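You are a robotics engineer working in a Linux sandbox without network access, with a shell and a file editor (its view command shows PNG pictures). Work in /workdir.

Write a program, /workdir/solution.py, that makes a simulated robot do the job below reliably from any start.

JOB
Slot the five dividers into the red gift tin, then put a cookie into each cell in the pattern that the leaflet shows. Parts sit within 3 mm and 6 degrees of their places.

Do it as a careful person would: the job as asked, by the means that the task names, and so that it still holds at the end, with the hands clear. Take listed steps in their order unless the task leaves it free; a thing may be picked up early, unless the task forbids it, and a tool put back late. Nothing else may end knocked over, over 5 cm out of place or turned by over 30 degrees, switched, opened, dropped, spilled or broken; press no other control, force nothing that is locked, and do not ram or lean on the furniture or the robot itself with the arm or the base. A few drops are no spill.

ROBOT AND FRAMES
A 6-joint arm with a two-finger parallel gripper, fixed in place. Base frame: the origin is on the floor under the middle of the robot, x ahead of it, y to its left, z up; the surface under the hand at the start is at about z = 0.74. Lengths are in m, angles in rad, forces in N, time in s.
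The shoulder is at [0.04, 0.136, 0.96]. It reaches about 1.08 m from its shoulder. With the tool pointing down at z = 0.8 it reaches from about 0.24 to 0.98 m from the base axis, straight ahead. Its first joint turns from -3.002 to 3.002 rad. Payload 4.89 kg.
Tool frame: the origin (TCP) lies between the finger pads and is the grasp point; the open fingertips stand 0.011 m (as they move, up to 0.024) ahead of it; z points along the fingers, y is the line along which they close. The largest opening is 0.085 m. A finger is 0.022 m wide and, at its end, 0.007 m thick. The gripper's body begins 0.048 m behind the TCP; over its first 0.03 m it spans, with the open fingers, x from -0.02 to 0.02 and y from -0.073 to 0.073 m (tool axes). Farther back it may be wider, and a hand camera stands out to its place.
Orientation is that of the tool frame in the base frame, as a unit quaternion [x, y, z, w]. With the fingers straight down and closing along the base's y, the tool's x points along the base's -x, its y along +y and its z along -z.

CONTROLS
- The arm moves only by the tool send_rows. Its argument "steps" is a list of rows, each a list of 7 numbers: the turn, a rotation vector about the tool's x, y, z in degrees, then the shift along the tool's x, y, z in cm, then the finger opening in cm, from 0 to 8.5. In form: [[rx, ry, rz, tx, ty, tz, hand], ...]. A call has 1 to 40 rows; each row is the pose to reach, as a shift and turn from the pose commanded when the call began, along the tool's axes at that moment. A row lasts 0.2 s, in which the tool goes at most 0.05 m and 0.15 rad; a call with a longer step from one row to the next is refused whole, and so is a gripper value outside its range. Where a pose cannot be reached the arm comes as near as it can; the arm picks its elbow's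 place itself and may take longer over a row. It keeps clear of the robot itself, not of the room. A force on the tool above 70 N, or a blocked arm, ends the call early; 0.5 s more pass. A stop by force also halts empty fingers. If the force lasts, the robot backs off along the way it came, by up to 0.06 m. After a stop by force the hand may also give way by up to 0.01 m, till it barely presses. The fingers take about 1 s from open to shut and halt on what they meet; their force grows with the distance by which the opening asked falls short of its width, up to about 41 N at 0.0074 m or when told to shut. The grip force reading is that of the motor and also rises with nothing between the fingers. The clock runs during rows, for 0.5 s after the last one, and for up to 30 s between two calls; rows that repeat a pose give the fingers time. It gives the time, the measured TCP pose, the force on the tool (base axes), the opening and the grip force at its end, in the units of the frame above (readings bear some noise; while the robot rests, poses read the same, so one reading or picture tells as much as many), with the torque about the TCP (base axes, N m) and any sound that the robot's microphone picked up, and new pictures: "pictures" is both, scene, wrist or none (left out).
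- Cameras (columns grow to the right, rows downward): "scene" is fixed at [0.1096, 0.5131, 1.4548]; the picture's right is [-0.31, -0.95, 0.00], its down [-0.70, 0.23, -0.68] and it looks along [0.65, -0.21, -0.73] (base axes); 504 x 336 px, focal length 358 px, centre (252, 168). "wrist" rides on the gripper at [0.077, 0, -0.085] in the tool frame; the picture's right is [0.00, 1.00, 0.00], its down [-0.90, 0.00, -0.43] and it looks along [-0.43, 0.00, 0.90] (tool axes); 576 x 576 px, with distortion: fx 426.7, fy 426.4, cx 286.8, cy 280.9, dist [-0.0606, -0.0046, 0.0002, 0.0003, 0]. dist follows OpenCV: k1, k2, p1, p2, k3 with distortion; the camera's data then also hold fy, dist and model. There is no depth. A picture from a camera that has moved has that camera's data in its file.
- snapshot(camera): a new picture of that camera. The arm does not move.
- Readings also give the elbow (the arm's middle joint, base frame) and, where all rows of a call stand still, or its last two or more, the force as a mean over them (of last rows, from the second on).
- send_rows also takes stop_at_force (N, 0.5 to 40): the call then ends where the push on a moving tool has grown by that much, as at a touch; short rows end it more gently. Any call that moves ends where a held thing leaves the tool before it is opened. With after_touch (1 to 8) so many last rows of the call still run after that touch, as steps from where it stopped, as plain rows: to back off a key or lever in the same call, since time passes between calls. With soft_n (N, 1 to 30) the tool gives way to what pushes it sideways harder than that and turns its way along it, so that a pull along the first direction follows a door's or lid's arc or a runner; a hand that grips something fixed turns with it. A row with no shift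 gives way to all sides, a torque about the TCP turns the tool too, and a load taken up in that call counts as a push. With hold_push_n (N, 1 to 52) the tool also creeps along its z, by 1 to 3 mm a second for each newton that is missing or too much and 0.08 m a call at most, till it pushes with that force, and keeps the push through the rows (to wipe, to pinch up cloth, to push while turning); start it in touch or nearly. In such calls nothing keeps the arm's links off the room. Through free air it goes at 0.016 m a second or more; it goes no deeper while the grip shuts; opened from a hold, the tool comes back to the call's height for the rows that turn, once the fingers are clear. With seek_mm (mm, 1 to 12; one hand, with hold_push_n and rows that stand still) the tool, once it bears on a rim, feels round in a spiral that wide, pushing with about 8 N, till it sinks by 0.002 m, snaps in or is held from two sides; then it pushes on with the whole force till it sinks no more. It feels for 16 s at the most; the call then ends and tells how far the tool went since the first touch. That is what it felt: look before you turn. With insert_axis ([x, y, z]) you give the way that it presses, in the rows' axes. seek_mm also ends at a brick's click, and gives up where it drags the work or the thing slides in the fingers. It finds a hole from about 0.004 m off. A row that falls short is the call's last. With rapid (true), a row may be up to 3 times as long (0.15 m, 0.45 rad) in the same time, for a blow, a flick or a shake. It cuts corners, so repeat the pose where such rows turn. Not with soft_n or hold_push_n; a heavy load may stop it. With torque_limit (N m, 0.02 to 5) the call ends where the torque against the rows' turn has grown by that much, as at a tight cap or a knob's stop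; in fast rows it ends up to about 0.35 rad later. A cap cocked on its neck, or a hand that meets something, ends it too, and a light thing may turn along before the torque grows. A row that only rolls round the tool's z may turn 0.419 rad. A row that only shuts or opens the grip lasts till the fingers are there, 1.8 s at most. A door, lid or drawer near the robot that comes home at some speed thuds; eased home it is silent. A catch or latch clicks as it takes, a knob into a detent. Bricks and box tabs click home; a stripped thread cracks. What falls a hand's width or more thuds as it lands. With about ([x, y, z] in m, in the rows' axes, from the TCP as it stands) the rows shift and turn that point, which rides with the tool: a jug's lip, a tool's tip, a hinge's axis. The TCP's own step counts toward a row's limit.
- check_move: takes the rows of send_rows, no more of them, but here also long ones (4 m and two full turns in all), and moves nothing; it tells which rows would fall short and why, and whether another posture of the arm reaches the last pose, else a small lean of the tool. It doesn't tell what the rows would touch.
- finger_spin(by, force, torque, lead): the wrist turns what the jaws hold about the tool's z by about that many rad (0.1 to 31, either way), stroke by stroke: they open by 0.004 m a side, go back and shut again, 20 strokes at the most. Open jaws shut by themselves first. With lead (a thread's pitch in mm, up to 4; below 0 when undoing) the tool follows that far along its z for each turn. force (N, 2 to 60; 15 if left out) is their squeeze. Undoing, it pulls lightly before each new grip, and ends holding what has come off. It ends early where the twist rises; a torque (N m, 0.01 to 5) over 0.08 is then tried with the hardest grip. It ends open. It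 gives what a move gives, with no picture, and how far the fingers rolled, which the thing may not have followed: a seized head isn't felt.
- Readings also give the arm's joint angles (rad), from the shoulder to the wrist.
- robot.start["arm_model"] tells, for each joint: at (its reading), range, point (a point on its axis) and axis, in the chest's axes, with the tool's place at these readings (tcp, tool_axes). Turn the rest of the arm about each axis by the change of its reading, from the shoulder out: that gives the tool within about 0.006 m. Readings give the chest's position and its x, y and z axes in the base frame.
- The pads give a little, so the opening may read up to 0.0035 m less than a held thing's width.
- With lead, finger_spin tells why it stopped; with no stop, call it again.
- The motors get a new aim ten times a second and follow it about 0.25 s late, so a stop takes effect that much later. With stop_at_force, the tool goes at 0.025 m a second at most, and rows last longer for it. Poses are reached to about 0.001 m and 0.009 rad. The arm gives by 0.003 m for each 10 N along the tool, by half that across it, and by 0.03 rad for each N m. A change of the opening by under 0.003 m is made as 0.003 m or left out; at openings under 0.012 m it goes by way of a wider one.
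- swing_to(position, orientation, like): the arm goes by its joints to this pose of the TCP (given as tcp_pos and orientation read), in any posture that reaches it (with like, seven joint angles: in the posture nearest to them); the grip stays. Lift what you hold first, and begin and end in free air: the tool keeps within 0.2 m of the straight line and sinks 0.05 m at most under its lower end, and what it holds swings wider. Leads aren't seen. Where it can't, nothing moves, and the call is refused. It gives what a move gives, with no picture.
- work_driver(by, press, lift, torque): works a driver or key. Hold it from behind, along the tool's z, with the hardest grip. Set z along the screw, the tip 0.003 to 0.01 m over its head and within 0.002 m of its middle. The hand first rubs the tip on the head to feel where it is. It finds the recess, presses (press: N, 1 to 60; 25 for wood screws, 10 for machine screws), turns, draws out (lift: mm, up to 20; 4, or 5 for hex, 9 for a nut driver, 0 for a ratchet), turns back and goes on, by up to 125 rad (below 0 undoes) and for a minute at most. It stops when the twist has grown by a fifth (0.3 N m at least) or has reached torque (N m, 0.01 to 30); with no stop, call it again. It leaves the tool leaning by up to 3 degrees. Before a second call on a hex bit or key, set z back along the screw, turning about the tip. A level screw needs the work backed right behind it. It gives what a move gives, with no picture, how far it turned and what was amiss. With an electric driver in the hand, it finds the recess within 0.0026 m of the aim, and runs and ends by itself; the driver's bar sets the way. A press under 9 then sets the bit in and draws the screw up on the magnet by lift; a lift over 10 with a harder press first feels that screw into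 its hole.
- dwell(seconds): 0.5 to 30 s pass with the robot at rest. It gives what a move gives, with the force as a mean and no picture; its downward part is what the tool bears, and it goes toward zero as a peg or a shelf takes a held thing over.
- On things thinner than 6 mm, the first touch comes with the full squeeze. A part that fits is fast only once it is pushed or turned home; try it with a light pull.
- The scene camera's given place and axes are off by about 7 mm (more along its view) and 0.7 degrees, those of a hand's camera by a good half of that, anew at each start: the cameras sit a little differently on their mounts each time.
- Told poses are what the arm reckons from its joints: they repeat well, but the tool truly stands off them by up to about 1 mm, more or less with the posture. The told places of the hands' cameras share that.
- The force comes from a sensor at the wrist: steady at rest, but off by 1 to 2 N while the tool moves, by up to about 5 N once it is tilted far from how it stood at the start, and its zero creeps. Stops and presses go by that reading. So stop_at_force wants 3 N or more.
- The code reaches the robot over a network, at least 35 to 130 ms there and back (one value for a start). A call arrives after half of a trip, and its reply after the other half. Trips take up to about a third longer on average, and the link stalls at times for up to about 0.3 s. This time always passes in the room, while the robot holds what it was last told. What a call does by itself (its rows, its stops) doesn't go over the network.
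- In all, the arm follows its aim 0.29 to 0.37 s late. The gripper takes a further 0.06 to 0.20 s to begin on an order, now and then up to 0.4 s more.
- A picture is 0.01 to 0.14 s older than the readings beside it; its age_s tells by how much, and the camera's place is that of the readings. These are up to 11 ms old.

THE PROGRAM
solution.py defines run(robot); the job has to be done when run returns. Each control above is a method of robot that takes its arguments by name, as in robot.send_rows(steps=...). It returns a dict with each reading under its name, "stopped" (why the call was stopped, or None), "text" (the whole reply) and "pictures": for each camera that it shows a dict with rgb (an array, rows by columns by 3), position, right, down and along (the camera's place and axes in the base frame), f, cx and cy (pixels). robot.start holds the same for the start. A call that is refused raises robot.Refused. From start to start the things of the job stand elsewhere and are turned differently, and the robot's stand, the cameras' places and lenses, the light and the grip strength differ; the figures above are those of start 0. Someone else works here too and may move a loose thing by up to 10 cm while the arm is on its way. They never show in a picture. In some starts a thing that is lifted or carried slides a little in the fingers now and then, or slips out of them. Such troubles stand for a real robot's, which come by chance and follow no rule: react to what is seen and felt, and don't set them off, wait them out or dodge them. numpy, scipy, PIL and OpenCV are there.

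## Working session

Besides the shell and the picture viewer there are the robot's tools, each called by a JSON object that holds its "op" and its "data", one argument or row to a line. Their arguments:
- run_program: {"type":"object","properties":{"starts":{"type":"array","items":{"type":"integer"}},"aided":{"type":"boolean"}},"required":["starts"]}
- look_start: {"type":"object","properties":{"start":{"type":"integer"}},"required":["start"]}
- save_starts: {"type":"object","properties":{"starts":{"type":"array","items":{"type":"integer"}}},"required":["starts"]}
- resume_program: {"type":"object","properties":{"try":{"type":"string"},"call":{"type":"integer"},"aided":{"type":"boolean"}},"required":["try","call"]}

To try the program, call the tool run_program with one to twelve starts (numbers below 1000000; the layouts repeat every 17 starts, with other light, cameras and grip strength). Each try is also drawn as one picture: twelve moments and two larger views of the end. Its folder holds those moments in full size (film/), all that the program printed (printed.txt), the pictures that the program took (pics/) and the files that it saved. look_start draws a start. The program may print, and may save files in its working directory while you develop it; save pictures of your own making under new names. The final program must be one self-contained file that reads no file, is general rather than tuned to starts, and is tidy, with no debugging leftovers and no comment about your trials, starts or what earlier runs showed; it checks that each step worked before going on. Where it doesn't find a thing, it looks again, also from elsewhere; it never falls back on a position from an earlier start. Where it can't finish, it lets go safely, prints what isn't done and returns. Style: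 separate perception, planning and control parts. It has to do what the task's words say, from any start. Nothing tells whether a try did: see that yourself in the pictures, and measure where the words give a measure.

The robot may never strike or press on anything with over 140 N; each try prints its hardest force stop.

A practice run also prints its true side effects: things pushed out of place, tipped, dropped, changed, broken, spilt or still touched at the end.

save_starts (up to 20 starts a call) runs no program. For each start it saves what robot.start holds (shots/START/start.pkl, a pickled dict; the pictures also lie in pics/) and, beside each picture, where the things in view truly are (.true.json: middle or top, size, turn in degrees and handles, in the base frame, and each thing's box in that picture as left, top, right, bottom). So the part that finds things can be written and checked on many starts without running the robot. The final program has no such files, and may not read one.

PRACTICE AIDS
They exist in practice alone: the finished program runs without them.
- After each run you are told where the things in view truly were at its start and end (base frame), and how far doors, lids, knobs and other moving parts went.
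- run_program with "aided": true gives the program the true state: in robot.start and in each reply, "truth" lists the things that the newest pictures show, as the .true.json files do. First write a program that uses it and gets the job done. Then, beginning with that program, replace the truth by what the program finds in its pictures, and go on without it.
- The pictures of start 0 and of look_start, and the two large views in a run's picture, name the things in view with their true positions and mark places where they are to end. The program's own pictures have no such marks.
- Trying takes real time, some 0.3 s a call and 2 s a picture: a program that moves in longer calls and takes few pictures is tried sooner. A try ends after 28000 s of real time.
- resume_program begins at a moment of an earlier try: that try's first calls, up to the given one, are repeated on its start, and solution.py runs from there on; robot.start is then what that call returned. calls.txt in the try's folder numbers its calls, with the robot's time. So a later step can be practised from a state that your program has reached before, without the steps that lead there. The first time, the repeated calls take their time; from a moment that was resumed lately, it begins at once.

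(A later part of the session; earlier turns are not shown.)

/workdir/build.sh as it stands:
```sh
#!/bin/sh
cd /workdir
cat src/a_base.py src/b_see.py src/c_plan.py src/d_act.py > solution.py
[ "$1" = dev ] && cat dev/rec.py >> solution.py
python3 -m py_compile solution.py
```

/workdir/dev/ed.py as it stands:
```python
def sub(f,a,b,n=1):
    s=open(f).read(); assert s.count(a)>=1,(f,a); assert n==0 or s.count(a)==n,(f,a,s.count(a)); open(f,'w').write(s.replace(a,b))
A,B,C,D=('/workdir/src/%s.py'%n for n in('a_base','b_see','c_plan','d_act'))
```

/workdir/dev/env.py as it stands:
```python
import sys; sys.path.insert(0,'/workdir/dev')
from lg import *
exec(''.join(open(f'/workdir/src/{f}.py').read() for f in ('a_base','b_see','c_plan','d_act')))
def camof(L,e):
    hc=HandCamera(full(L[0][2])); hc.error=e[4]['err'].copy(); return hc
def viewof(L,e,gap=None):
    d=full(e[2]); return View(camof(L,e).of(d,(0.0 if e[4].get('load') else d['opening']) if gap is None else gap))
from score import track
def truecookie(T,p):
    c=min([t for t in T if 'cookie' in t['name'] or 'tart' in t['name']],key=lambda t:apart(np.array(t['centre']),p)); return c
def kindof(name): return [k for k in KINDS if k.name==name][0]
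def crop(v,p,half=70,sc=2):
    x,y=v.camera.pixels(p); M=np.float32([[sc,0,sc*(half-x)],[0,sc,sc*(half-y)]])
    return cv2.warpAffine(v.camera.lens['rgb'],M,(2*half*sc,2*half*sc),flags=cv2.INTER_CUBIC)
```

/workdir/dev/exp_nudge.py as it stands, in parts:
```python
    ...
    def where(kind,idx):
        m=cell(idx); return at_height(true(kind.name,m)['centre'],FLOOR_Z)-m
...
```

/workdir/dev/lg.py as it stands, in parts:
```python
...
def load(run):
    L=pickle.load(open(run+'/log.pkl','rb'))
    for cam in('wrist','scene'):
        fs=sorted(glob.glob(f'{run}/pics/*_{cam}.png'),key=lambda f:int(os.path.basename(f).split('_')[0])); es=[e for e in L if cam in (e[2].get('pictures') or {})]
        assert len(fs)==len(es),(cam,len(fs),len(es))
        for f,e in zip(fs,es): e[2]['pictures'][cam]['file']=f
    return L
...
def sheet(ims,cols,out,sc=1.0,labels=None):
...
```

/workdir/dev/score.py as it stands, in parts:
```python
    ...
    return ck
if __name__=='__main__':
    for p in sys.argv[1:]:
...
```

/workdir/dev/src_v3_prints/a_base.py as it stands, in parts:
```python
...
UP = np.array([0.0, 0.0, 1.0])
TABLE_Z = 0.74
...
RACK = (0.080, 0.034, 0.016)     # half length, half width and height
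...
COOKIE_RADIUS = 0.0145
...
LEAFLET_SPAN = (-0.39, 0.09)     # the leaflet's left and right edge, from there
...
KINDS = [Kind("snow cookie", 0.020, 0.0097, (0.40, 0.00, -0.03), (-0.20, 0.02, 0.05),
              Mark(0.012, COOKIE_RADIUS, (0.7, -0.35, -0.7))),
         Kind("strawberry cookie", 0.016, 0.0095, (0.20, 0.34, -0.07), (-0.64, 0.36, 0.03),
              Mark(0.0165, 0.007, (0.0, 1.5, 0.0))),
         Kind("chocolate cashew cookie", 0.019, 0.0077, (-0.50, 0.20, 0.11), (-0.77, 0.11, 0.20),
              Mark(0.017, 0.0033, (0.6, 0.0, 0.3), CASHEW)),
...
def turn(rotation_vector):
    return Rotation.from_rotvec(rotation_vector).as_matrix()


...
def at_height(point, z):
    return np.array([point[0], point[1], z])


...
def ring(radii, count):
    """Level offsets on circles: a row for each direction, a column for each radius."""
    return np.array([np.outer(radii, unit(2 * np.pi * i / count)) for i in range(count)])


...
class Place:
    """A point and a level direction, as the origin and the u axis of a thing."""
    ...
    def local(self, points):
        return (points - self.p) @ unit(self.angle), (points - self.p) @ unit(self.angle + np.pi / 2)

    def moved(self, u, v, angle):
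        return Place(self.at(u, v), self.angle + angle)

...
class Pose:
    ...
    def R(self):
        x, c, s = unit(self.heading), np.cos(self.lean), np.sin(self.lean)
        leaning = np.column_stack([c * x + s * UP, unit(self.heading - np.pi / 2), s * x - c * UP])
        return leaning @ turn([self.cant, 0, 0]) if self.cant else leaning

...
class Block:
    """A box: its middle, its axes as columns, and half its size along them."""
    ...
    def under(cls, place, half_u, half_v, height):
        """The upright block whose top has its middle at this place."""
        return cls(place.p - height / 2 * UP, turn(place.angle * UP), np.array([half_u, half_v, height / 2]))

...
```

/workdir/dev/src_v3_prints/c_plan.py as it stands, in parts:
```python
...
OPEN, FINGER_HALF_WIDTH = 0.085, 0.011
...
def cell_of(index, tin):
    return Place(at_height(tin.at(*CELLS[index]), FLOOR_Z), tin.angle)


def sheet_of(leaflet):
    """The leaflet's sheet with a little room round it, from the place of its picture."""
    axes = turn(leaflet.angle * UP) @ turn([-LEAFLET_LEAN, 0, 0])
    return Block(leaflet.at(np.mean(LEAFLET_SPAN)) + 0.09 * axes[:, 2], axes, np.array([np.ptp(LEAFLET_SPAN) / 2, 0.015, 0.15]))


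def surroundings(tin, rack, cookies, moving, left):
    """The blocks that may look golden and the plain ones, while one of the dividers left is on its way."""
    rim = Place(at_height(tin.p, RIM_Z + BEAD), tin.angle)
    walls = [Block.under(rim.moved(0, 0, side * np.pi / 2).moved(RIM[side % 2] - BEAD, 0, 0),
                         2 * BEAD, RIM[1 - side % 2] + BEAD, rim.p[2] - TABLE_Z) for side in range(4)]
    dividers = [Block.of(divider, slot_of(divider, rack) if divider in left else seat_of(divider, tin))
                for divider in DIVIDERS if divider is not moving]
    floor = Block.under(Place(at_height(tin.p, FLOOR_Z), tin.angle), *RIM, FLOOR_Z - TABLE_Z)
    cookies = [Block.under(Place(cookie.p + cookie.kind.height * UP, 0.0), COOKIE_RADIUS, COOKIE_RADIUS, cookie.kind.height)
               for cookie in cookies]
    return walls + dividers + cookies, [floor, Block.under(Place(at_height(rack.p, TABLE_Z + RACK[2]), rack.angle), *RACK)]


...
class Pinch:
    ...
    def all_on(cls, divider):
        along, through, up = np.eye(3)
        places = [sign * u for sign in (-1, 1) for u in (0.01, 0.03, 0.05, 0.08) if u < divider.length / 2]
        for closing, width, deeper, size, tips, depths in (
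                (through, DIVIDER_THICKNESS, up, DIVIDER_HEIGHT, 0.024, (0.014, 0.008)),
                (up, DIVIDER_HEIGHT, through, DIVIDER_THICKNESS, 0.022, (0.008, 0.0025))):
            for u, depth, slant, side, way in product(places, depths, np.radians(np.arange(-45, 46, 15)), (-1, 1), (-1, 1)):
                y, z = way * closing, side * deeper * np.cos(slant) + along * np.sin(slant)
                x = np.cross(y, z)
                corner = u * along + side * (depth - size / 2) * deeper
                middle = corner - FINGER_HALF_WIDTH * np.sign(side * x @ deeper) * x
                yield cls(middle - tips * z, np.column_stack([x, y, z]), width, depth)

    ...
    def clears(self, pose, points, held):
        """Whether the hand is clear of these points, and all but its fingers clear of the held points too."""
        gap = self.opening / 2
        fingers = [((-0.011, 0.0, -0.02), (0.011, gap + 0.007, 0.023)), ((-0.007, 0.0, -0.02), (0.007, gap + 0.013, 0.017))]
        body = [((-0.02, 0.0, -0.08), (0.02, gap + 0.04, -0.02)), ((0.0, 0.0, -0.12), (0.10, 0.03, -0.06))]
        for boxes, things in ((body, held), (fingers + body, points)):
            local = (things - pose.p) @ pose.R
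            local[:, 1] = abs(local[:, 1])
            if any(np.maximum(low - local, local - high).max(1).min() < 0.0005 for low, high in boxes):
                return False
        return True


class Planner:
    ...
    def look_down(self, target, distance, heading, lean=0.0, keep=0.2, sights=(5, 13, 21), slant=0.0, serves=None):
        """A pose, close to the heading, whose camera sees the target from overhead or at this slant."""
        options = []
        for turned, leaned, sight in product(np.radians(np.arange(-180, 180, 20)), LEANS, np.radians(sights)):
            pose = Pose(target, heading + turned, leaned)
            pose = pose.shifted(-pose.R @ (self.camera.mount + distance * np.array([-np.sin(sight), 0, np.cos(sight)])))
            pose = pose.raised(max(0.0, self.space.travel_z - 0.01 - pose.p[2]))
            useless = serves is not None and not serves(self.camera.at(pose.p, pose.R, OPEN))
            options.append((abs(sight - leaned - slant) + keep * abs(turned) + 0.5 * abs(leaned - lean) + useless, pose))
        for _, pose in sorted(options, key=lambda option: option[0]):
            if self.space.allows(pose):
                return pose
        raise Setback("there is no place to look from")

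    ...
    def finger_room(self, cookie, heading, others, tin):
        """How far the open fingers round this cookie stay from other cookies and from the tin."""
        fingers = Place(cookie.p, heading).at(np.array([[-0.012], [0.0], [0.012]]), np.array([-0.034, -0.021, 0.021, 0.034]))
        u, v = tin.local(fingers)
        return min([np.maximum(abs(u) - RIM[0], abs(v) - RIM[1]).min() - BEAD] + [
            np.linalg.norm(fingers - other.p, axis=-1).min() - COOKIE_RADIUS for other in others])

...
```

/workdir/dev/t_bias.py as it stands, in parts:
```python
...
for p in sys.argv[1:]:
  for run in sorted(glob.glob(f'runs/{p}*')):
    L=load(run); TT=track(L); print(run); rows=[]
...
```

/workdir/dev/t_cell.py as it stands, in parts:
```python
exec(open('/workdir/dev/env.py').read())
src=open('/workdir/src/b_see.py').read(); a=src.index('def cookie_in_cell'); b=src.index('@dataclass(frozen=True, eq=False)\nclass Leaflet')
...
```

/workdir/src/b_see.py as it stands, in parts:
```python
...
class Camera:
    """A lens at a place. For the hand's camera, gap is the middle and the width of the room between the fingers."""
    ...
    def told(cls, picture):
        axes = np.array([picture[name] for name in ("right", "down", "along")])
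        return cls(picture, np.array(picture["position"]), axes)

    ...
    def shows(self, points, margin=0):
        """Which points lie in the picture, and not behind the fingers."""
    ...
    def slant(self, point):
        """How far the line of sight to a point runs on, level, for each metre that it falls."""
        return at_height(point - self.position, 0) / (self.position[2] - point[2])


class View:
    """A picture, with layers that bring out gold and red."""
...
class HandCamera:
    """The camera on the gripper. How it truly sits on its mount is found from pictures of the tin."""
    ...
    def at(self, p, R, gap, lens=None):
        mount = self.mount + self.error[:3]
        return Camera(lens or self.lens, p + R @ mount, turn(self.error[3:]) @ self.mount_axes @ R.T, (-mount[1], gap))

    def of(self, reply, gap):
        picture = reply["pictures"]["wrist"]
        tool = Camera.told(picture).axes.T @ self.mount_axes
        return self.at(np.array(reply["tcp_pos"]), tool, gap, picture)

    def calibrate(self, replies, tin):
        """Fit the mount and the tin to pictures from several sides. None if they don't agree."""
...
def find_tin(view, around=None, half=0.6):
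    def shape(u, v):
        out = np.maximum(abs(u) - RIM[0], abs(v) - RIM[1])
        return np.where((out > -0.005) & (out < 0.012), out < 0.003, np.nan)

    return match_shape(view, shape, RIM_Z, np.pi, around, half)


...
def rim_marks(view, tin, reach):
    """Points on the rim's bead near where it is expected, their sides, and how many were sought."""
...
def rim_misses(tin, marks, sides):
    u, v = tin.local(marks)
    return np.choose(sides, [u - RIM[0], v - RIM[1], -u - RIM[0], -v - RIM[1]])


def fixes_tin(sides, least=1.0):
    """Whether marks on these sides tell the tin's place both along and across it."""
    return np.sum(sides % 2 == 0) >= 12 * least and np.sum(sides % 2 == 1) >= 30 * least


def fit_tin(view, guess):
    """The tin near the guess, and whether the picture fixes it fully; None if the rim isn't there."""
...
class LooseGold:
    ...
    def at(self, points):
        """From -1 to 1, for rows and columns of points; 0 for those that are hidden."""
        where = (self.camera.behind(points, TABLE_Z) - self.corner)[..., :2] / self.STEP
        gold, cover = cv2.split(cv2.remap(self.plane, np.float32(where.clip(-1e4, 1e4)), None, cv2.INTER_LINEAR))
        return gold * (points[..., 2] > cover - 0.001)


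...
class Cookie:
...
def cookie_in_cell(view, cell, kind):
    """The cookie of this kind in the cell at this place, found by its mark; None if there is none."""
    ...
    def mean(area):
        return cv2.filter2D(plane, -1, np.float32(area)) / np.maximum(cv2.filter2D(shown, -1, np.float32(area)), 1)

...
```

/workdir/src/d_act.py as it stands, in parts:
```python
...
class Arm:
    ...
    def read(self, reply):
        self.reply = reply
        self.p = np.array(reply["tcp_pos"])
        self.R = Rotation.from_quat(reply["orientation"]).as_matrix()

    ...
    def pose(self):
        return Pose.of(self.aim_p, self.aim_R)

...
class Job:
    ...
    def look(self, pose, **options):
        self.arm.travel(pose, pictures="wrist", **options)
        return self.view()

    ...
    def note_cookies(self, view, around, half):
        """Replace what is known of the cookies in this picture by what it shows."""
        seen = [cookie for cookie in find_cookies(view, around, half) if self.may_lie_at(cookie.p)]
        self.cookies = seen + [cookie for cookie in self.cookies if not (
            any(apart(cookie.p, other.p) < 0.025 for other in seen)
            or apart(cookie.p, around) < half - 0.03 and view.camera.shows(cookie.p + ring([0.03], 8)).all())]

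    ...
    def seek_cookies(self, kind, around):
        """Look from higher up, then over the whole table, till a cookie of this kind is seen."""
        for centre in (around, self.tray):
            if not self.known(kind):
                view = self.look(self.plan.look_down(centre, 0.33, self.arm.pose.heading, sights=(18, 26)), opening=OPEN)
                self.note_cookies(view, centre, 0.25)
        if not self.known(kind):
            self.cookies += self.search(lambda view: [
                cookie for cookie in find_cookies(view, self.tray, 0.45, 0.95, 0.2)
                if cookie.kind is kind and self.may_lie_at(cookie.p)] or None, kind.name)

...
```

```bash
cd /workdir && python3 - <<'E'
exec(open('dev/ed.py').read())
sub(C,'''    return Block(leaflet.at(np.mean(LEAFLET_SPAN)) + 0.09 * axes[:, 2], axes, np.array([np.ptp(LEAFLET_SPAN) / 2, 0.015, 0.15]))
''','''    half = np.array([np.ptp(LEAFLET_SPAN) / 2, 0.015, 0.15])
    return Block(leaflet.at(np.mean(LEAFLET_SPAN)) + 0.09 * axes[:, 2], axes, half)
''')
sub(C,'''    cookies = [Block.under(Place(cookie.p + cookie.kind.height * UP, 0.0), COOKIE_RADIUS, COOKIE_RADIUS, cookie.kind.height)
               for cookie in cookies]
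    return walls + dividers + cookies, [floor, Block.under(Place(at_height(rack.p, TABLE_Z + RACK[2]), rack.angle), *RACK)]
''','''    cookies = [Block.under(Place(cookie.p + height * UP, 0.0), COOKIE_RADIUS, COOKIE_RADIUS, height)
               for cookie in cookies for height in [cookie.kind.height]]
    stand = Block.under(Place(at_height(rack.p, TABLE_Z + RACK[2]), rack.angle), *RACK)
    return walls + dividers + cookies, [floor, stand]
''')
sub(C,'''            for u, depth, slant, side, way in product(places, depths, np.radians(np.arange(-45, 46, 15)), (-1, 1), (-1, 1)):
''','''            for u, depth, slant, side, way in product(places, depths, slants, (-1, 1), (-1, 1)):
''')
sub(C,'''        for closing, width, deeper,''','''        slants = np.radians(np.arange(-45, 46, 15))
        for closing, width, deeper,''')
sub(C,'''        fingers = [((-0.011, 0.0, -0.02), (0.011, gap + 0.007, 0.023)), ((-0.007, 0.0, -0.02), (0.007, gap + 0.013, 0.017))]
''','''        fingers = [((-0.011, 0.0, -0.02), (0.011, gap + 0.007, 0.023)),
                   ((-0.007, 0.0, -0.02), (0.007, gap + 0.013, 0.017))]
''')
sub(C,'''            options.append((abs(sight - leaned - slant) + keep * abs(turned) + 0.5 * abs(leaned - lean) + useless, pose))
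''','''            cost = abs(sight - leaned - slant) + keep * abs(turned) + 0.5 * abs(leaned - lean) + useless
            options.append((cost, pose))
''')
sub(C,'''        fingers = Place(cookie.p, heading).at(np.array([[-0.012], [0.0], [0.012]]), np.array([-0.034, -0.021, 0.021, 0.034]))
''','''        along, across = np.array([[-0.012], [0.0], [0.012]]), np.array([-0.034, -0.021, 0.021, 0.034])
        fingers = Place(cookie.p, heading).at(along, across)
''')
sub(D,'''                view = self.look(self.plan.look_down(centre, 0.33, self.arm.pose.heading, sights=(18, 26)), opening=OPEN)
                self.note_cookies(view, centre, 0.25)
''','''                pose = self.plan.look_down(centre, 0.33, self.arm.pose.heading, sights=(18, 26))
                self.note_cookies(self.look(pose, opening=OPEN), centre, 0.25)
''')
E
./build.sh; awk 'length>120 {print FILENAME":"FNR": "length}' src/*.py; cat > dev/judge.py <<'E'
"""stdin: lines 'start | tin x y yaw | long x y yaw | 4 shorts x y yaw | pi pi pa pa ch ch st st sn sn (x y each)' in mm"""
import sys,numpy as np
for line in sys.stdin:
    if not line.strip(): continue
    n=[float(x) for x in line.replace('|',' ').split()]; s=int(n[0]); D=np.array(n[1:19]).reshape(6,3); K=np.array(n[19:]).reshape(10,2)
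    tin=D[0]; res=[]
    for da in (0,-0.5,0.5):
        a=np.radians(tin[2]+da); R=np.array([[np.cos(a),np.sin(a)],[-np.sin(a),np.cos(a)]])
        uv=(D[1:,:2]-tin[:2])@R.T; uv[1:]=uv[1:][np.argsort(uv[1:,0])]; de=np.linalg.norm(uv-[[0,0],[-66,0],[-22,0],[22,0],[66,0]],axis=1)
        ang=abs((D[1:,2]-tin[2]-[0,90,90,90,90]+90)%180-90)
        k=(K-tin[:2])@R.T; col=np.clip(np.round(k[:,0]/44),-2,2); row=np.sign(k[:,1]); e=np.hypot(k[:,0]-44*col,k[:,1]-22.4*row); idx=(np.where(row>0,0,5)+col+2).astype(int)
        names=dict(zip(idx,'pi pi pa pa ch ch st st sn sn'.split())); pat=''.join(names.get(i,'__') for i in range(10)); res.append((de.max(),ang.max(),pat,e[np.argsort(idx)]))
    de,ang,pat,e=res[0]
    print(s,'layout',s%17,'div %.1f mm %.0f deg'%(de,ang),'PAT OK' if pat=='snstchpapipipachstsn' else pat,'ck max %.1f (yaw+-0.5: %.1f %.1f)'%(e.max(),res[1][3].max(),res[2][3].max()),e.round(1))
E
```

```text
(no output)
```

{"op": "run_program", "data": {
  "starts": [102,103,104,105,106,107]
}}

```text
start 102: the program ran to its end; ended at 421 s after 202 calls; force stops 0; side effects: none; picture: runs/040_start102/film.png
truly, at the start (base frame, m): gift tin middle [0.661, 0.398, 0.752], turned 51.0 degrees; long divider middle [0.899, 0.145, 0.761], turned 45.0 degrees; short divider middle [0.802, 0.241, 0.761], turned 45.0 degrees; short divider middle [0.827, 0.217, 0.761], turned 45.0 degrees; short divider middle [0.851, 0.193, 0.761], turned 45.0 degrees; short divider middle [0.875, 0.169, 0.761], turned 45.0 degrees; pineapple tart middle [0.498, 0.552, 0.755], turned -113.0 degrees; pineapple tart middle [0.54, 0.509, 0.755], turned -144.0 degrees; pandan cookie middle [0.575, 0.626, 0.752], turned 53.0 degrees; pandan cookie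 middle [0.62, 0.582, 0.752], turned 8.0 degrees; chocolate cashew cookie middle [0.421, 0.478, 0.754], turned 106.0 degrees; chocolate cashew cookie middle [0.464, 0.434, 0.754], turned -161.0 degrees; strawberry cookie middle [0.537, 0.588, 0.752], turned 78.0 degrees; strawberry cookie middle [0.581, 0.546, 0.752], turned -127.0 degrees; snow cookie middle [0.461, 0.516, 0.754], turned 123.0 degrees; snow cookie middle [0.501, 0.469, 0.754], turned -9.0 degrees
truly, at the end (base frame, m): gift tin middle [0.661, 0.399, 0.752], turned 51.0 degrees; long divider middle [0.661, 0.399, 0.759], turned 51.0 degrees; short divider middle [0.619, 0.349, 0.759], turned -39.0 degrees; short divider middle [0.647, 0.383, 0.759], turned -39.0 degrees; short divider middle [0.675, 0.417, 0.759], turned -39.0 degrees; short divider middle [0.703, 0.451, 0.759], turned -39.0 degrees; pineapple tart middle [0.7, 0.481, 0.755], turned -105.0 degrees; pineapple tart middle [0.622, 0.317, 0.755], turned -167.0 degrees; pandan cookie middle [0.651, 0.352, 0.752], turned 88.0 degrees; pandan cookie middle [0.672, 0.447, 0.752], turned 16.0 degrees; chocolate cashew cookie middle [0.678, 0.386, 0.754], turned 108.0 degrees; chocolate cashew cookie middle [0.644, 0.414, 0.754], turned -160.0 degrees; strawberry cookie middle [0.617, 0.381, 0.752], turned 79.0 degrees; strawberry cookie middle [0.706, 0.42, 0.752], turned -123.0 degrees; snow cookie middle [0.734, 0.453, 0.754], turned 130.0 degrees; snow cookie middle [0.588, 0.347, 0.754], turned -6.0 degrees
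Setback: the pandan cookie is no longer where it was seen
The dividers and the cookies are in place.

start 103: the program ran to its end; ended at 405 s after 187 calls; force stops 0; side effects: none; picture: runs/040_start103/film.png
truly, at the start (base frame, m): gift tin middle [0.762, 0.327, 0.752], turned 129.0 degrees; long divider middle [0.969, 0.145, 0.761], turned 45.0 degrees; short divider middle [0.873, 0.241, 0.761], turned 45.0 degrees; short divider middle [0.897, 0.217, 0.761], turned 45.0 degrees; short divider middle [0.921, 0.193, 0.761], turned 45.0 degrees; short divider middle [0.945, 0.169, 0.761], turned 45.0 degrees; pineapple tart middle [0.636, 0.602, 0.755], turned -132.0 degrees; pineapple tart middle [0.662, 0.549, 0.755], turned -162.0 degrees; pandan cookie middle [0.733, 0.648, 0.752], turned 34.0 degrees; pandan cookie middle [0.761, 0.593, 0.752], turned -11.0 degrees; chocolate cashew cookie middle [0.54, 0.556, 0.754], turned 87.0 degrees; chocolate cashew cookie middle [0.567, 0.501, 0.754], turned -179.0 degrees; strawberry cookie middle [0.685, 0.624, 0.752], turned 60.0 degrees; strawberry cookie middle [0.713, 0.571, 0.752], turned -146.0 degrees; snow cookie middle [0.589, 0.58, 0.754], turned 105.0 degrees; snow cookie middle [0.613, 0.523, 0.754], turned -27.0 degrees
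truly, at the end (base frame, m): gift tin middle [0.762, 0.327, 0.752], turned 130.0 degrees; long divider middle [0.762, 0.327, 0.759], turned -51.0 degrees; short divider middle [0.804, 0.275, 0.759], turned 40.0 degrees; short divider middle [0.776, 0.31, 0.759], turned 40.0 degrees; short divider middle [0.748, 0.344, 0.759], turned 40.0 degrees; short divider middle [0.72, 0.378, 0.759], turned 40.0 degrees; pineapple tart middle [0.835, 0.273, 0.755], turned -141.0 degrees; pineapple tart middle [0.689, 0.379, 0.755], turned -152.0 degrees; pandan cookie middle [0.808, 0.307, 0.752], turned 30.0 degrees; pandan cookie middle [0.718, 0.347, 0.752], turned 0.0 degrees; chocolate cashew cookie middle [0.78, 0.341, 0.754], turned 80.0 degrees; chocolate cashew cookie middle [0.745, 0.312, 0.754], turned 176.0 degrees; strawberry cookie middle [0.752, 0.376, 0.752], turned 54.0 degrees; strawberry cookie middle [0.773, 0.279, 0.752], turned -140.0 degrees; snow cookie middle [0.801, 0.245, 0.754], turned 101.0 degrees; snow cookie middle [0.724, 0.409, 0.754], turned -32.0 degrees
The dividers and the cookies are in place.

start 104: the program ran to its end; ended at 395 s after 201 calls; force stops 0; side effects: none; picture: runs/040_start104/film.png
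truly, at the start (base frame, m): gift tin middle [0.734, 0.407, 0.752], turned -130.0 degrees; long divider middle [1.005, 0.181, 0.761], turned 45.0 degrees; short divider middle [0.909, 0.277, 0.761], turned 45.0 degrees; short divider middle [0.933, 0.253, 0.761], turned 45.0 degrees; short divider middle [0.957, 0.229, 0.761], turned 45.0 degrees; short divider middle [0.981, 0.205, 0.761], turned 45.0 degrees; pineapple tart middle [0.587, 0.576, 0.755], turned -115.0 degrees; pineapple tart middle [0.627, 0.532, 0.755], turned -146.0 degrees; pandan cookie middle [0.667, 0.647, 0.752], turned 51.0 degrees; pandan cookie middle [0.709, 0.602, 0.752], turned 6.0 degrees; chocolate cashew cookie middle [0.508, 0.504, 0.754], turned 104.0 degrees; chocolate cashew cookie middle [0.549, 0.46, 0.754], turned -162.0 degrees; strawberry cookie middle [0.627, 0.611, 0.752], turned 76.0 degrees; strawberry cookie middle [0.669, 0.567, 0.752], turned -129.0 degrees; snow cookie middle [0.548, 0.541, 0.754], turned 121.0 degrees; snow cookie middle [0.587, 0.493, 0.754], turned -11.0 degrees
truly, at the end (base frame, m): gift tin middle [0.735, 0.409, 0.752], turned -130.0 degrees; long divider middle [0.735, 0.409, 0.759], turned 50.0 degrees; short divider middle [0.693, 0.358, 0.759], turned 140.0 degrees; short divider middle [0.721, 0.392, 0.759], turned 140.0 degrees; short divider middle [0.75, 0.426, 0.759], turned 140.0 degrees; short divider middle [0.778, 0.459, 0.759], turned 140.0 degrees; pineapple tart middle [0.697, 0.328, 0.755], turned -159.0 degrees; pineapple tart middle [0.775, 0.49, 0.755], turned -139.0 degrees; pandan cookie middle [0.724, 0.362, 0.752], turned 52.0 degrees; pandan cookie middle [0.747, 0.457, 0.752], turned 13.0 degrees; chocolate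 cashew cookie middle [0.753, 0.395, 0.754], turned 112.0 degrees; chocolate cashew cookie middle [0.719, 0.424, 0.754], turned -162.0 degrees; strawberry cookie middle [0.691, 0.392, 0.752], turned 77.0 degrees; strawberry cookie middle [0.78, 0.429, 0.752], turned -127.0 degrees; snow cookie middle [0.81, 0.462, 0.754], turned 135.0 degrees; snow cookie middle [0.662, 0.357, 0.754], turned -10.0 degrees
The dividers and the cookies are in place.

start 105: the program ran to its end; ended at 449 s after 206 calls; force stops 0; side effects: none; picture: runs/040_start105/film.png
truly, at the start (base frame, m): gift tin middle [0.742, 0.383, 0.752], turned -120.0 degrees; long divider middle [1.005, 0.18, 0.761], turned 45.0 degrees; short divider middle [0.909, 0.276, 0.761], turned 45.0 degrees; short divider middle [0.933, 0.252, 0.761], turned 45.0 degrees; short divider middle [0.957, 0.228, 0.761], turned 45.0 degrees; short divider middle [0.981, 0.204, 0.761], turned 45.0 degrees; pineapple tart middle [0.584, 0.554, 0.755], turned -117.0 degrees; pineapple tart middle [0.624, 0.51, 0.755], turned -147.0 degrees; pandan cookie middle [0.666, 0.624, 0.752], turned 49.0 degrees; pandan cookie middle [0.707, 0.578, 0.752], turned 4.0 degrees; chocolate cashew cookie middle [0.503, 0.485, 0.754], turned 102.0 degrees; chocolate cashew cookie middle [0.544, 0.439, 0.754], turned -164.0 degrees; strawberry cookie middle [0.626, 0.588, 0.752], turned 75.0 degrees; strawberry cookie middle [0.667, 0.544, 0.752], turned -131.0 degrees; snow cookie middle [0.545, 0.521, 0.754], turned 120.0 degrees; snow cookie middle [0.582, 0.472, 0.754], turned -12.0 degrees
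truly, at the end (base frame, m): gift tin middle [0.743, 0.384, 0.752], turned -120.0 degrees; long divider middle [0.743, 0.384, 0.759], turned 60.0 degrees; short divider middle [0.711, 0.326, 0.759], turned 150.0 degrees; short divider middle [0.733, 0.365, 0.759], turned 150.0 degrees; short divider middle [0.755, 0.403, 0.759], turned 150.0 degrees; short divider middle [0.776, 0.442, 0.759], turned 150.0 degrees; pineapple tart middle [0.767, 0.472, 0.755], turned -120.0 degrees; pineapple tart middle [0.72, 0.296, 0.755], turned -162.0 degrees; pandan cookie middle [0.741, 0.336, 0.752], turned 51.0 degrees; pandan cookie middle [0.745, 0.433, 0.752], turned 0.0 degrees; chocolate cashew cookie middle [0.763, 0.374, 0.754], turned 102.0 degrees; chocolate cashew cookie middle [0.724, 0.395, 0.754], turned -163.0 degrees; strawberry cookie middle [0.703, 0.358, 0.752], turned 75.0 degrees; strawberry cookie middle [0.784, 0.411, 0.752], turned -129.0 degrees; snow cookie middle [0.805, 0.45, 0.754], turned 120.0 degrees; snow cookie middle [0.681, 0.319, 0.754], turned -41.0 degrees
Setback: the short divider 2 stuck 17 mm short of its seat
The dividers and the cookies are in place.

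start 106: the program ran to its end; ended at 347 s after 174 calls; force stops 0; side effects: none; picture: runs/040_start106/film.png
truly, at the start (base frame, m): gift tin middle [0.625, 0.413, 0.752], turned 13.0 degrees; long divider middle [0.828, 0.216, 0.761], turned 45.0 degrees; short divider middle [0.732, 0.312, 0.761], turned 45.0 degrees; short divider middle [0.756, 0.288, 0.761], turned 45.0 degrees; short divider middle [0.78, 0.264, 0.761], turned 45.0 degrees; short divider middle [0.804, 0.24, 0.761], turned 45.0 degrees; pineapple tart middle [0.45, 0.622, 0.755], turned -112.0 degrees; pineapple tart middle [0.493, 0.581, 0.755], turned -143.0 degrees; pandan cookie middle [0.526, 0.698, 0.752], turned 54.0 degrees; pandan cookie middle [0.571, 0.655, 0.752], turned 9.0 degrees; chocolate cashew cookie middle [0.375, 0.547, 0.754], turned 107.0 degrees; chocolate cashew cookie middle [0.419, 0.504, 0.754], turned -159.0 degrees; strawberry cookie middle [0.489, 0.66, 0.752], turned 79.0 degrees; strawberry cookie middle [0.533, 0.619, 0.752], turned -126.0 degrees; snow cookie middle [0.414, 0.586, 0.754], turned 124.0 degrees; snow cookie middle [0.455, 0.54, 0.754], turned -8.0 degrees
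truly, at the end (base frame, m): gift tin middle [0.625, 0.413, 0.752], turned 13.0 degrees; long divider middle [0.626, 0.413, 0.759], turned 13.0 degrees; short divider middle [0.562, 0.398, 0.759], turned 103.0 degrees; short divider middle [0.604, 0.408, 0.759], turned 103.0 degrees; short divider middle [0.647, 0.418, 0.759], turned 103.0 degrees; short divider middle [0.69, 0.428, 0.759], turned 103.0 degrees; pineapple tart middle [0.706, 0.454, 0.755], turned -112.0 degrees; pineapple tart middle [0.546, 0.372, 0.755], turned -143.0 degrees; pandan cookie middle [0.663, 0.444, 0.752], turned 49.0 degrees; pandan cookie middle [0.588, 0.382, 0.752], turned 11.0 degrees; chocolate cashew cookie middle [0.621, 0.434, 0.754], turned 100.0 degrees; chocolate cashew cookie middle [0.631, 0.39, 0.754], turned -167.0 degrees; strawberry cookie middle [0.674, 0.402, 0.752], turned 72.0 degrees; strawberry cookie middle [0.577, 0.424, 0.752], turned -130.0 degrees; snow cookie middle [0.716, 0.411, 0.754], turned 124.0 degrees; snow cookie middle [0.534, 0.415, 0.754], turned 8.0 degrees
The dividers and the cookies are in place.

start 107: the program ran to its end; ended at 397 s after 198 calls; force stops 0; side effects: none; picture: runs/040_start107/film.png
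truly, at the start (base frame, m): gift tin middle [0.613, 0.362, 0.752], turned 30.0 degrees; long divider middle [0.863, 0.181, 0.761], turned 45.0 degrees; short divider middle [0.767, 0.277, 0.761], turned 45.0 degrees; short divider middle [0.791, 0.253, 0.761], turned 45.0 degrees; short divider middle [0.815, 0.229, 0.761], turned 45.0 degrees; short divider middle [0.839, 0.205, 0.761], turned 45.0 degrees; pineapple tart middle [0.501, 0.587, 0.755], turned -129.0 degrees; pineapple tart middle [0.53, 0.535, 0.755], turned -160.0 degrees; pandan cookie middle [0.596, 0.637, 0.752], turned 37.0 degrees; pandan cookie middle [0.626, 0.583, 0.752], turned -8.0 degrees; chocolate cashew cookie middle [0.407, 0.537, 0.754], turned 90.0 degrees; chocolate cashew cookie middle [0.437, 0.483, 0.754], turned -176.0 degrees; strawberry cookie middle [0.549, 0.611, 0.752], turned 62.0 degrees; strawberry cookie middle [0.579, 0.559, 0.752], turned -143.0 degrees; snow cookie middle [0.456, 0.563, 0.754], turned 107.0 degrees; snow cookie middle [0.481, 0.507, 0.754], turned -25.0 degrees
truly, at the end (base frame, m): gift tin middle [0.614, 0.361, 0.752], turned 29.0 degrees; long divider middle [0.614, 0.361, 0.759], turned 29.0 degrees; short divider middle [0.557, 0.328, 0.759], turned 119.0 degrees; short divider middle [0.595, 0.35, 0.759], turned 119.0 degrees; short divider middle [0.633, 0.371, 0.759], turned 120.0 degrees; short divider middle [0.672, 0.393, 0.759], turned 119.0 degrees; pineapple tart middle [0.681, 0.424, 0.755], turned -127.0 degrees; pineapple tart middle [0.549, 0.298, 0.755], turned -158.0 degrees; pandan cookie middle [0.642, 0.402, 0.752], turned 33.0 degrees; pandan cookie middle [0.588, 0.32, 0.752], turned -28.0 degrees; chocolate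 cashew cookie middle [0.605, 0.381, 0.754], turned 89.0 degrees; chocolate cashew cookie middle [0.625, 0.342, 0.754], turned 178.0 degrees; strawberry cookie middle [0.664, 0.363, 0.752], turned 57.0 degrees; strawberry cookie middle [0.566, 0.359, 0.752], turned -147.0 degrees; snow cookie middle [0.703, 0.386, 0.754], turned 107.0 degrees; snow cookie middle [0.527, 0.338, 0.754], turned -30.0 degrees
The dividers and the cookies are in place.
```

```bash
cd /workdir; cat >> dev/unaided.txt <<'E'
102 661 399 51 661 399 51 619 349 -39 647 383 -39 675 417 -39 703 451 -39 700 481 622 317 651 352 672 447 678 386 644 414 617 381 706 420 734 453 588 347
103 762 327 130 762 327 -51 804 275 40 776 310 40 748 344 40 720 378 40 835 273 689 379 808 307 718 347 780 341 745 312 752 376 773 279 801 245 724 409
104 735 409 -130 735 409 50 693 358 140 721 392 140 750 426 140 778 459 140 697 328 775 490 724 362 747 457 753 395 719 424 691 392 780 429 810 462 662 357
105 743 384 -120 743 384 60 711 326 150 733 365 150 755 403 150 776 442 150 767 472 720 296 741 336 745 433 763 374 724 395 703 358 784 411 805 450 681 319
106 625 413 13 626 413 13 562 398 103 604 408 103 647 418 103 690 428 103 706 454 546 372 663 444 588 382 621 434 631 390 674 402 577 424 716 411 534 415
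107 614 361 29 614 361 29 557 328 119 595 350 119 633 371 120 672 393 119 681 424 549 298 642 402 588 320 605 381 625 342 664 363 566 359 703 386 527 338
E
python3 dev/judge.py < dev/unaided.txt
```

```text
102 layout 0 div 1.4 mm 0 deg PAT OK ck max 2.4 (yaw+-0.5: 2.1 3.0) [2.3 2.4 1.  0.8 1.1 1.1 1.3 1.2 0.9 0.4]
103 layout 1 div 1.5 mm 1 deg PAT OK ck max 1.6 (yaw+-0.5: 1.7 2.2) [0.4 0.2 0.6 1.6 1.2 1.2 0.9 0.9 1.4 1.4]
104 layout 2 div 0.9 mm 0 deg PAT OK ck max 2.7 (yaw+-0.5: 2.5 3.0) [1.3 0.8 0.9 1.1 1.6 1.  0.9 1.3 2.7 1.2]
105 layout 3 div 1.3 mm 0 deg PAT OK ck max 1.7 (yaw+-0.5: 2.5 1.7) [1.7 0.4 1.3 1.4 1.7 0.8 0.7 0.4 1.7 1.4]
106 layout 4 div 1.3 mm 0 deg PAT OK ck max 1.8 (yaw+-0.5: 2.1 1.9) [0.2 0.9 1.3 0.7 0.7 1.8 1.1 1.5 1.4 0.2]
107 layout 5 div 1.2 mm 1 deg PAT OK ck max 2.3 (yaw+-0.5: 2.9 2.1) [0.8 1.4 1.9 0.4 1.2 1.3 1.6 0.6 0.7 2.3]
```

View /workdir/runs/040_start105/film.png

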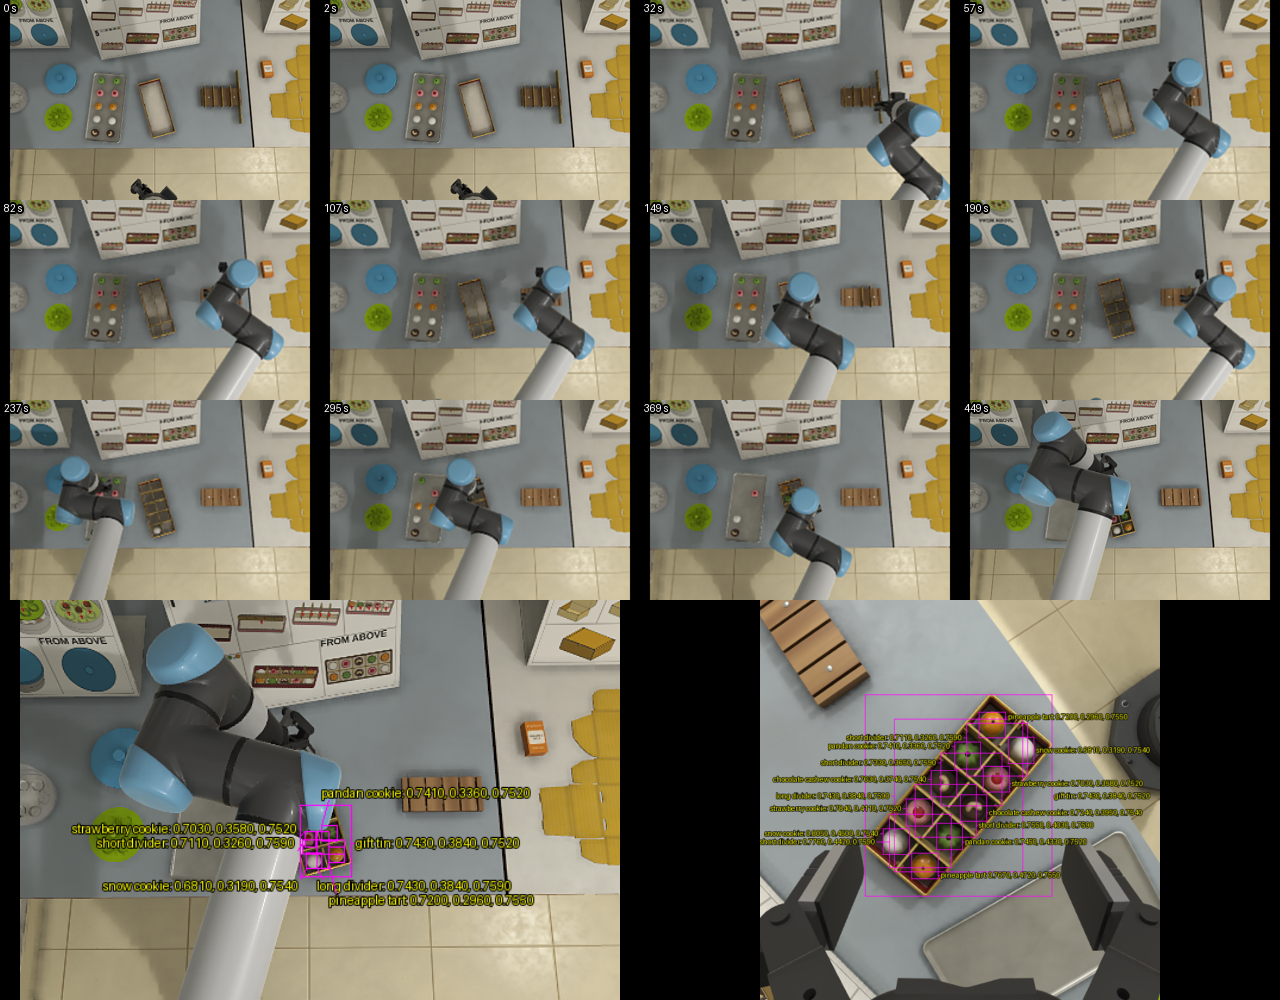

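```bash
cd /workdir && cat > dev/t_off.py <<'E'
exec(open('/workdir/dev/env.py').read())
import pickle
pat=[0,1,2,3,4,4,3,2,1,0]
S0=pickle.load(open('shots/0/start.pkl','rb')); H0=HandCamera(S0)
def replies(run):
    out=[]
    for f in sorted(glob.glob(run+'/pics/*_wrist.png'),key=lambda f:int(os.path.basename(f).split('_')[0])):
        j=json.load(open(f[:-3]+'json')); j['rgb']=cv2.imread(f)[:,:,::-1].copy(); j['file']=f; out.append(j)
    lens=out[0]; R=[]
    for j in out:
        j={**lens,**j}; c=Camera.told(j); tool=c.axes.T@H0.mount_axes
        R.append(dict(pictures=dict(wrist=j),tcp_pos=c.position-tool@H0.mount,orientation=Rot.from_matrix(tool).as_quat(),opening=0.085))
    return R
def study(run,show):
    R=replies(run); hc=HandCamera(R[0]); k=1
    while k<12:
        tin=next(filter(None,(find_tin(View(hc.of(r,0.085)),None,0.25) for r in R[k+2:k+5])),None)
        tin=tin and hc.calibrate(R[k:k+5],tin)
        if tin: break
        k+=1
    print(run,'calib',k,np.round(1000*hc.error,1)); M={}
    for n,r in enumerate(R):
        v=View(hc.of(r,0.0)); t,fixed=fit_tin(v,tin)
        if not fixed: continue
        tin=t
        for i in show:
            c=cell_of(i,tin); sl=np.linalg.norm(v.camera.slant(c.p))
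            if sl<0.45 and v.camera.shows(c.p+ring([0.02],8)).all():
                ck=cookie_in_cell(v,c,KINDS[pat[i]])
                if ck: M.setdefault(i,[]).append('%d:(%.1f,%.1f)s%.1f'%(n,*(1000*np.array(c.local(ck.p))),sl))
    print('tin',np.round(1000*tin.p,1),round(np.degrees(tin.angle),2))
    for i in sorted(M): print(i,*M[i])
if __name__=='__main__': study('runs/'+sys.argv[1],[int(x) for x in sys.argv[2:]] or range(10))
E
python3 dev/t_off.py 040_start104 1 8 4 5; python3 dev/t_off.py 040_start102 0 1 8 9
```

```text
runs/040_start104 calib 1 [-2.2  1.8 -0.4  0.   5.8  3.3]
tin [734.6 408.1 762.5] 50.02
1 40:(2.4,0.8)s0.2 58:(2.4,1.2)s0.3 59:(2.8,0.8)s0.4 69:(2.8,0.8)s0.3
4 54:(0.4,-1.6)s0.2 55:(-0.4,0.4)s0.2 75:(-0.4,0.0)s0.4 77:(-0.4,-0.0)s0.4 80:(0.0,0.0)s0.3 82:(-0.4,0.0)s0.2
5 60:(0.8,-0.8)s0.0 63:(0.4,-0.8)s0.2 64:(0.4,-0.8)s0.2 69:(0.8,-0.8)s0.0
8 77:(0.0,0.8)s0.1 80:(0.0,0.8)s0.0
runs/040_start102 calib 1 [-4.3  1.5 -5.5 -2.9  1.3 -1.8]
tin [661.3 399.2 762.5] 50.65
0 32:(0.4,0.8)s0.0 35:(0.4,0.8)s0.2 36:(0.4,0.8)s0.2 41:(0.4,0.8)s0.1 57:(0.8,0.8)s0.2 58:(0.8,0.8)s0.2 66:(0.4,0.4)s0.3 67:(0.8,0.8)s0.4 72:(0.4,0.4)s0.3
1 41:(1.6,0.4)s0.4 57:(1.6,0.4)s0.3 58:(2.0,0.0)s0.4 72:(1.6,-0.0)s0.4
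8 80:(-0.0,0.4)s0.0 83:(0.0,0.4)s0.1
9 85:(-0.4,0.0)s0.0
```

```bash
cd /workdir && python3 - <<'E'
__name__='x'
exec(open('/workdir/dev/t_off.py').read())
for run,ns,i in (('runs/040_start104',range(31,42),1),('runs/040_start102',range(32,43),1)):
    R=replies(run); hc=HandCamera(R[0]); tin=next(filter(None,(find_tin(View(hc.of(r,0.085)),None,0.25) for r in R[3:6]))); tin=hc.calibrate(R[1:6],tin); ims=[];lab=[]
    for n in ns:
        v=View(hc.of(R[n],0.085)); t,fixed=fit_tin(v,tin); c=cell_of(i,t or tin)
        if v.camera.shows(c.p+ring([0.02],8)).all():
            ck=cookie_in_cell(v,c,KINDS[1]); m,s,_=rim_marks(v,t or tin,0.002)
            print(n,fixed,t and np.round(1000*t.p[:2],1),t and round(np.degrees(t.angle),2),np.bincount(s,minlength=4),ck and np.round(1000*np.array(c.local(ck.p)),1),ck and np.round(1000*ck.p[:2],1),v.camera.slant(c.p).round(2),v.camera.position[2].round(3)); ims.append(v.camera.lens['rgb']); lab.append(n)
    if '104' in run: sheet(ims,3,'v/a.png',0.7,lab)
E
```

```text
31 True [734.6 409.6] 50.12 [ 0 49 37  5] None None [0.56 0.65 0.  ] 0.883
32 True [735.4 409.3] 50.05 [ 28 103  37  60] None None [0.16 0.17 0.  ] 0.924
35 True [735.7 409.9] 50.0 [26 81 37 45] None None [0.28 0.32 0.  ] 0.923
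36 True [734.8 409.1] 50.1 [ 0 70 37 26] None None [0.35 0.39 0.  ] 0.883
37 True [735.7 409.7] 50.12 [35 92  0 58] [0.8 0.8] [690.2 391.5] [ 0.   -0.02  0.  ] 0.924
40 True [735.4 409.6] 50.03 [22 86 37 87] [1.6 0.8] [690.3 392. ] [0.17 0.19 0.  ] 0.944
41 True [736.5 411. ] 50.16 [22 69  0 41] [-0.4  1.2] [689.9 392.1] [0.17 0.18 0.  ] 0.883
32 True [662.  400.3] 50.74 [ 35 103  37  63] None None [0.14 0.16 0.  ] 0.929
35 True [662.1 400.3] 50.66 [28 76 37 44] None None [0.26 0.3  0.  ] 0.928
36 True [661.4 399.7] 50.83 [ 0 60 37 28] None None [0.33 0.38 0.  ] 0.888
37 True [662.4 400.3] 50.77 [35 92  0 60] [-1.6  0.4] [615.9 379.4] [-0.   -0.02  0.  ] 0.929
38 True [662.6 400.4] 50.75 [35 91  0 60] [-0.4  0.4] [616.8 380.4] [-0.01 -0.02  0.  ] 0.929
41 True [661.8 400. ] 50.71 [21 78 37 46] [1.2 0.4] [617.1 381.3] [0.24 0.28 0.  ] 0.928
42 True [663.1 401.4] 50.82 [21 67  0 47] [-1.2  0.4] [616.9 380.7] [0.15 0.16 0.  ] 0.888
```

View /workdir/v/a.png

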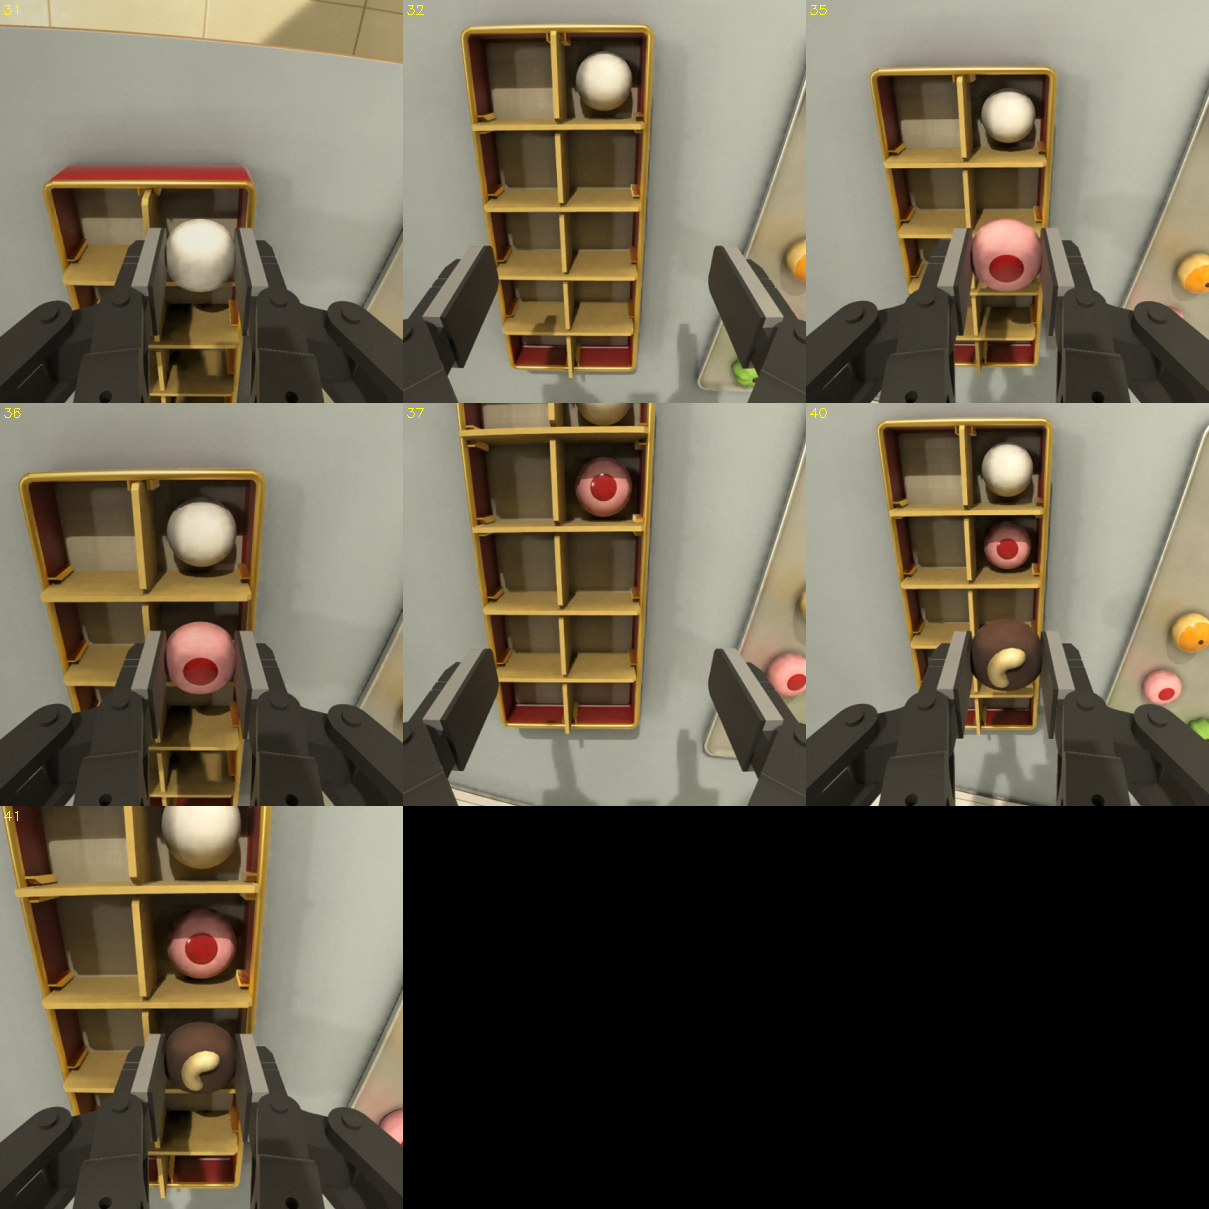

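```bash
cd /workdir && cat > dev/t_slant.py <<'E'
__name__='x'
exec(open('/workdir/dev/t_off.py').read())
bins=np.array([-2,-1.2,-0.9,-0.6,-0.3,0,0.3,0.6,0.8,1.0,1.2,1.4,1.7,2.5])
print('bins',bins)
for run in [r for p in sys.argv[1:] for r in sorted(glob.glob(f'runs/{p}*'))]:
    R=replies(run); hc=HandCamera(R[0]); k=1
    while k<12:
        tin=next(filter(None,(find_tin(View(hc.of(r,0.085)),None,0.25) for r in R[k+2:k+5])),None)
        tin=tin and hc.calibrate(R[k:k+5],tin)
        if tin: break
        k+=1
    rows=[]
    for n,r in enumerate(R[k:]):
        v=View(hc.of(r,0.085 if n<5 else 0.03)); t,fixed=fit_tin(v,tin)
        if not fixed: continue
        tin=t; m,s,_=rim_marks(v,tin,0.004)
        outw=ring([1.0],4)[s,0]@turn(-tin.angle*UP); sight=m-v.camera.position; sl=(sight*outw).sum(1)/-sight[:,2]
        good=abs(sl)<0.6
        if not fixes_tin(s[good]): continue
        x=least_squares(lambda x:1000*rim_misses(tin.moved(*x),m[good],s[good]),np.zeros(3),loss='soft_l1',f_scale=0.3,x_scale=0.001).x
        rows+=list(zip(sl,1000*rim_misses(tin.moved(*x),m,s),s%2,[n<5]*len(s)))
    rows=np.array(rows)
    for name,sel in (('ends',(rows[:,2]==0)&(rows[:,3]==0)),('long',(rows[:,2]==1)&(rows[:,3]==0)),('cal ',rows[:,3]==1)):
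        r=rows[sel]; d=np.digitize(r[:,0],bins)
        print(run[5:],name,' '.join('%5.1f'%np.median(r[d==i,1]) if (d==i).sum()>8 else '    .' for i in range(1,len(bins))))
E
python3 dev/t_slant.py 040
```

```text
bins [-2.  -1.2 -0.9 -0.6 -0.3  0.   0.3  0.6  0.8  1.   1.2  1.4  1.7  2.5]
040_start102 ends     .     .     .     .   0.0   0.0  -0.0     .     .   2.3   1.9     .     .
040_start102 long     .     .     .     .  -0.0   0.1   0.1     .     .     .     .     .     .
040_start102 cal      .     .     .     .  -0.1  -0.1  -0.0     .     .     .     .     .     .
040_start103 ends     .     .     .   0.0   0.0  -0.0  -0.0   1.5     .     .     .     .     .
040_start103 long     .     .     .   0.0   0.0  -0.0  -0.1   0.1   0.6     .     .     .     .
040_start103 cal      .     .     .     .  -0.1  -0.2  -0.0     .     .     .     .     .     .
040_start104 ends     .     .     .     .   0.1  -0.0  -0.0     .     .   1.8   2.1   1.6     .
040_start104 long     .     .     .     .  -0.0   0.1   0.1   0.0     .     .     .     .     .
040_start104 cal      .     .     .     .  -0.1  -0.1  -0.0     .     .     .     .     .     .
040_start105 ends     .     .     .     .   0.0   0.0  -0.0     .     .     .   2.1   2.0     .
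040_start105 long     .     .     .     .  -0.0  -0.0  -0.0     .     .     .     .     .     .
040_start105 cal      .     .     .     .     .  -0.1  -0.0     .     .     .     .     .     .
040_start106 ends     .     .     .     .   0.0  -0.0  -0.0     .     .   1.4   1.1   1.0     .
040_start106 long     .     .     .     .   0.0   0.0   0.0   0.3     .     .     .     .     .
040_start106 cal      .     .     .     .     .  -0.1   0.0   1.1     .     .     .     .     .
040_start107 ends     .     .     .     .   0.0   0.0  -0.0     .     .     .   2.1   2.4     .
040_start107 long     .     .     .     .   0.0   0.0   0.0   0.1     .     .     .     .     .
040_start107 cal      .     .     .     .     .  -0.0  -0.0   0.7     .     .     .     .     .
```

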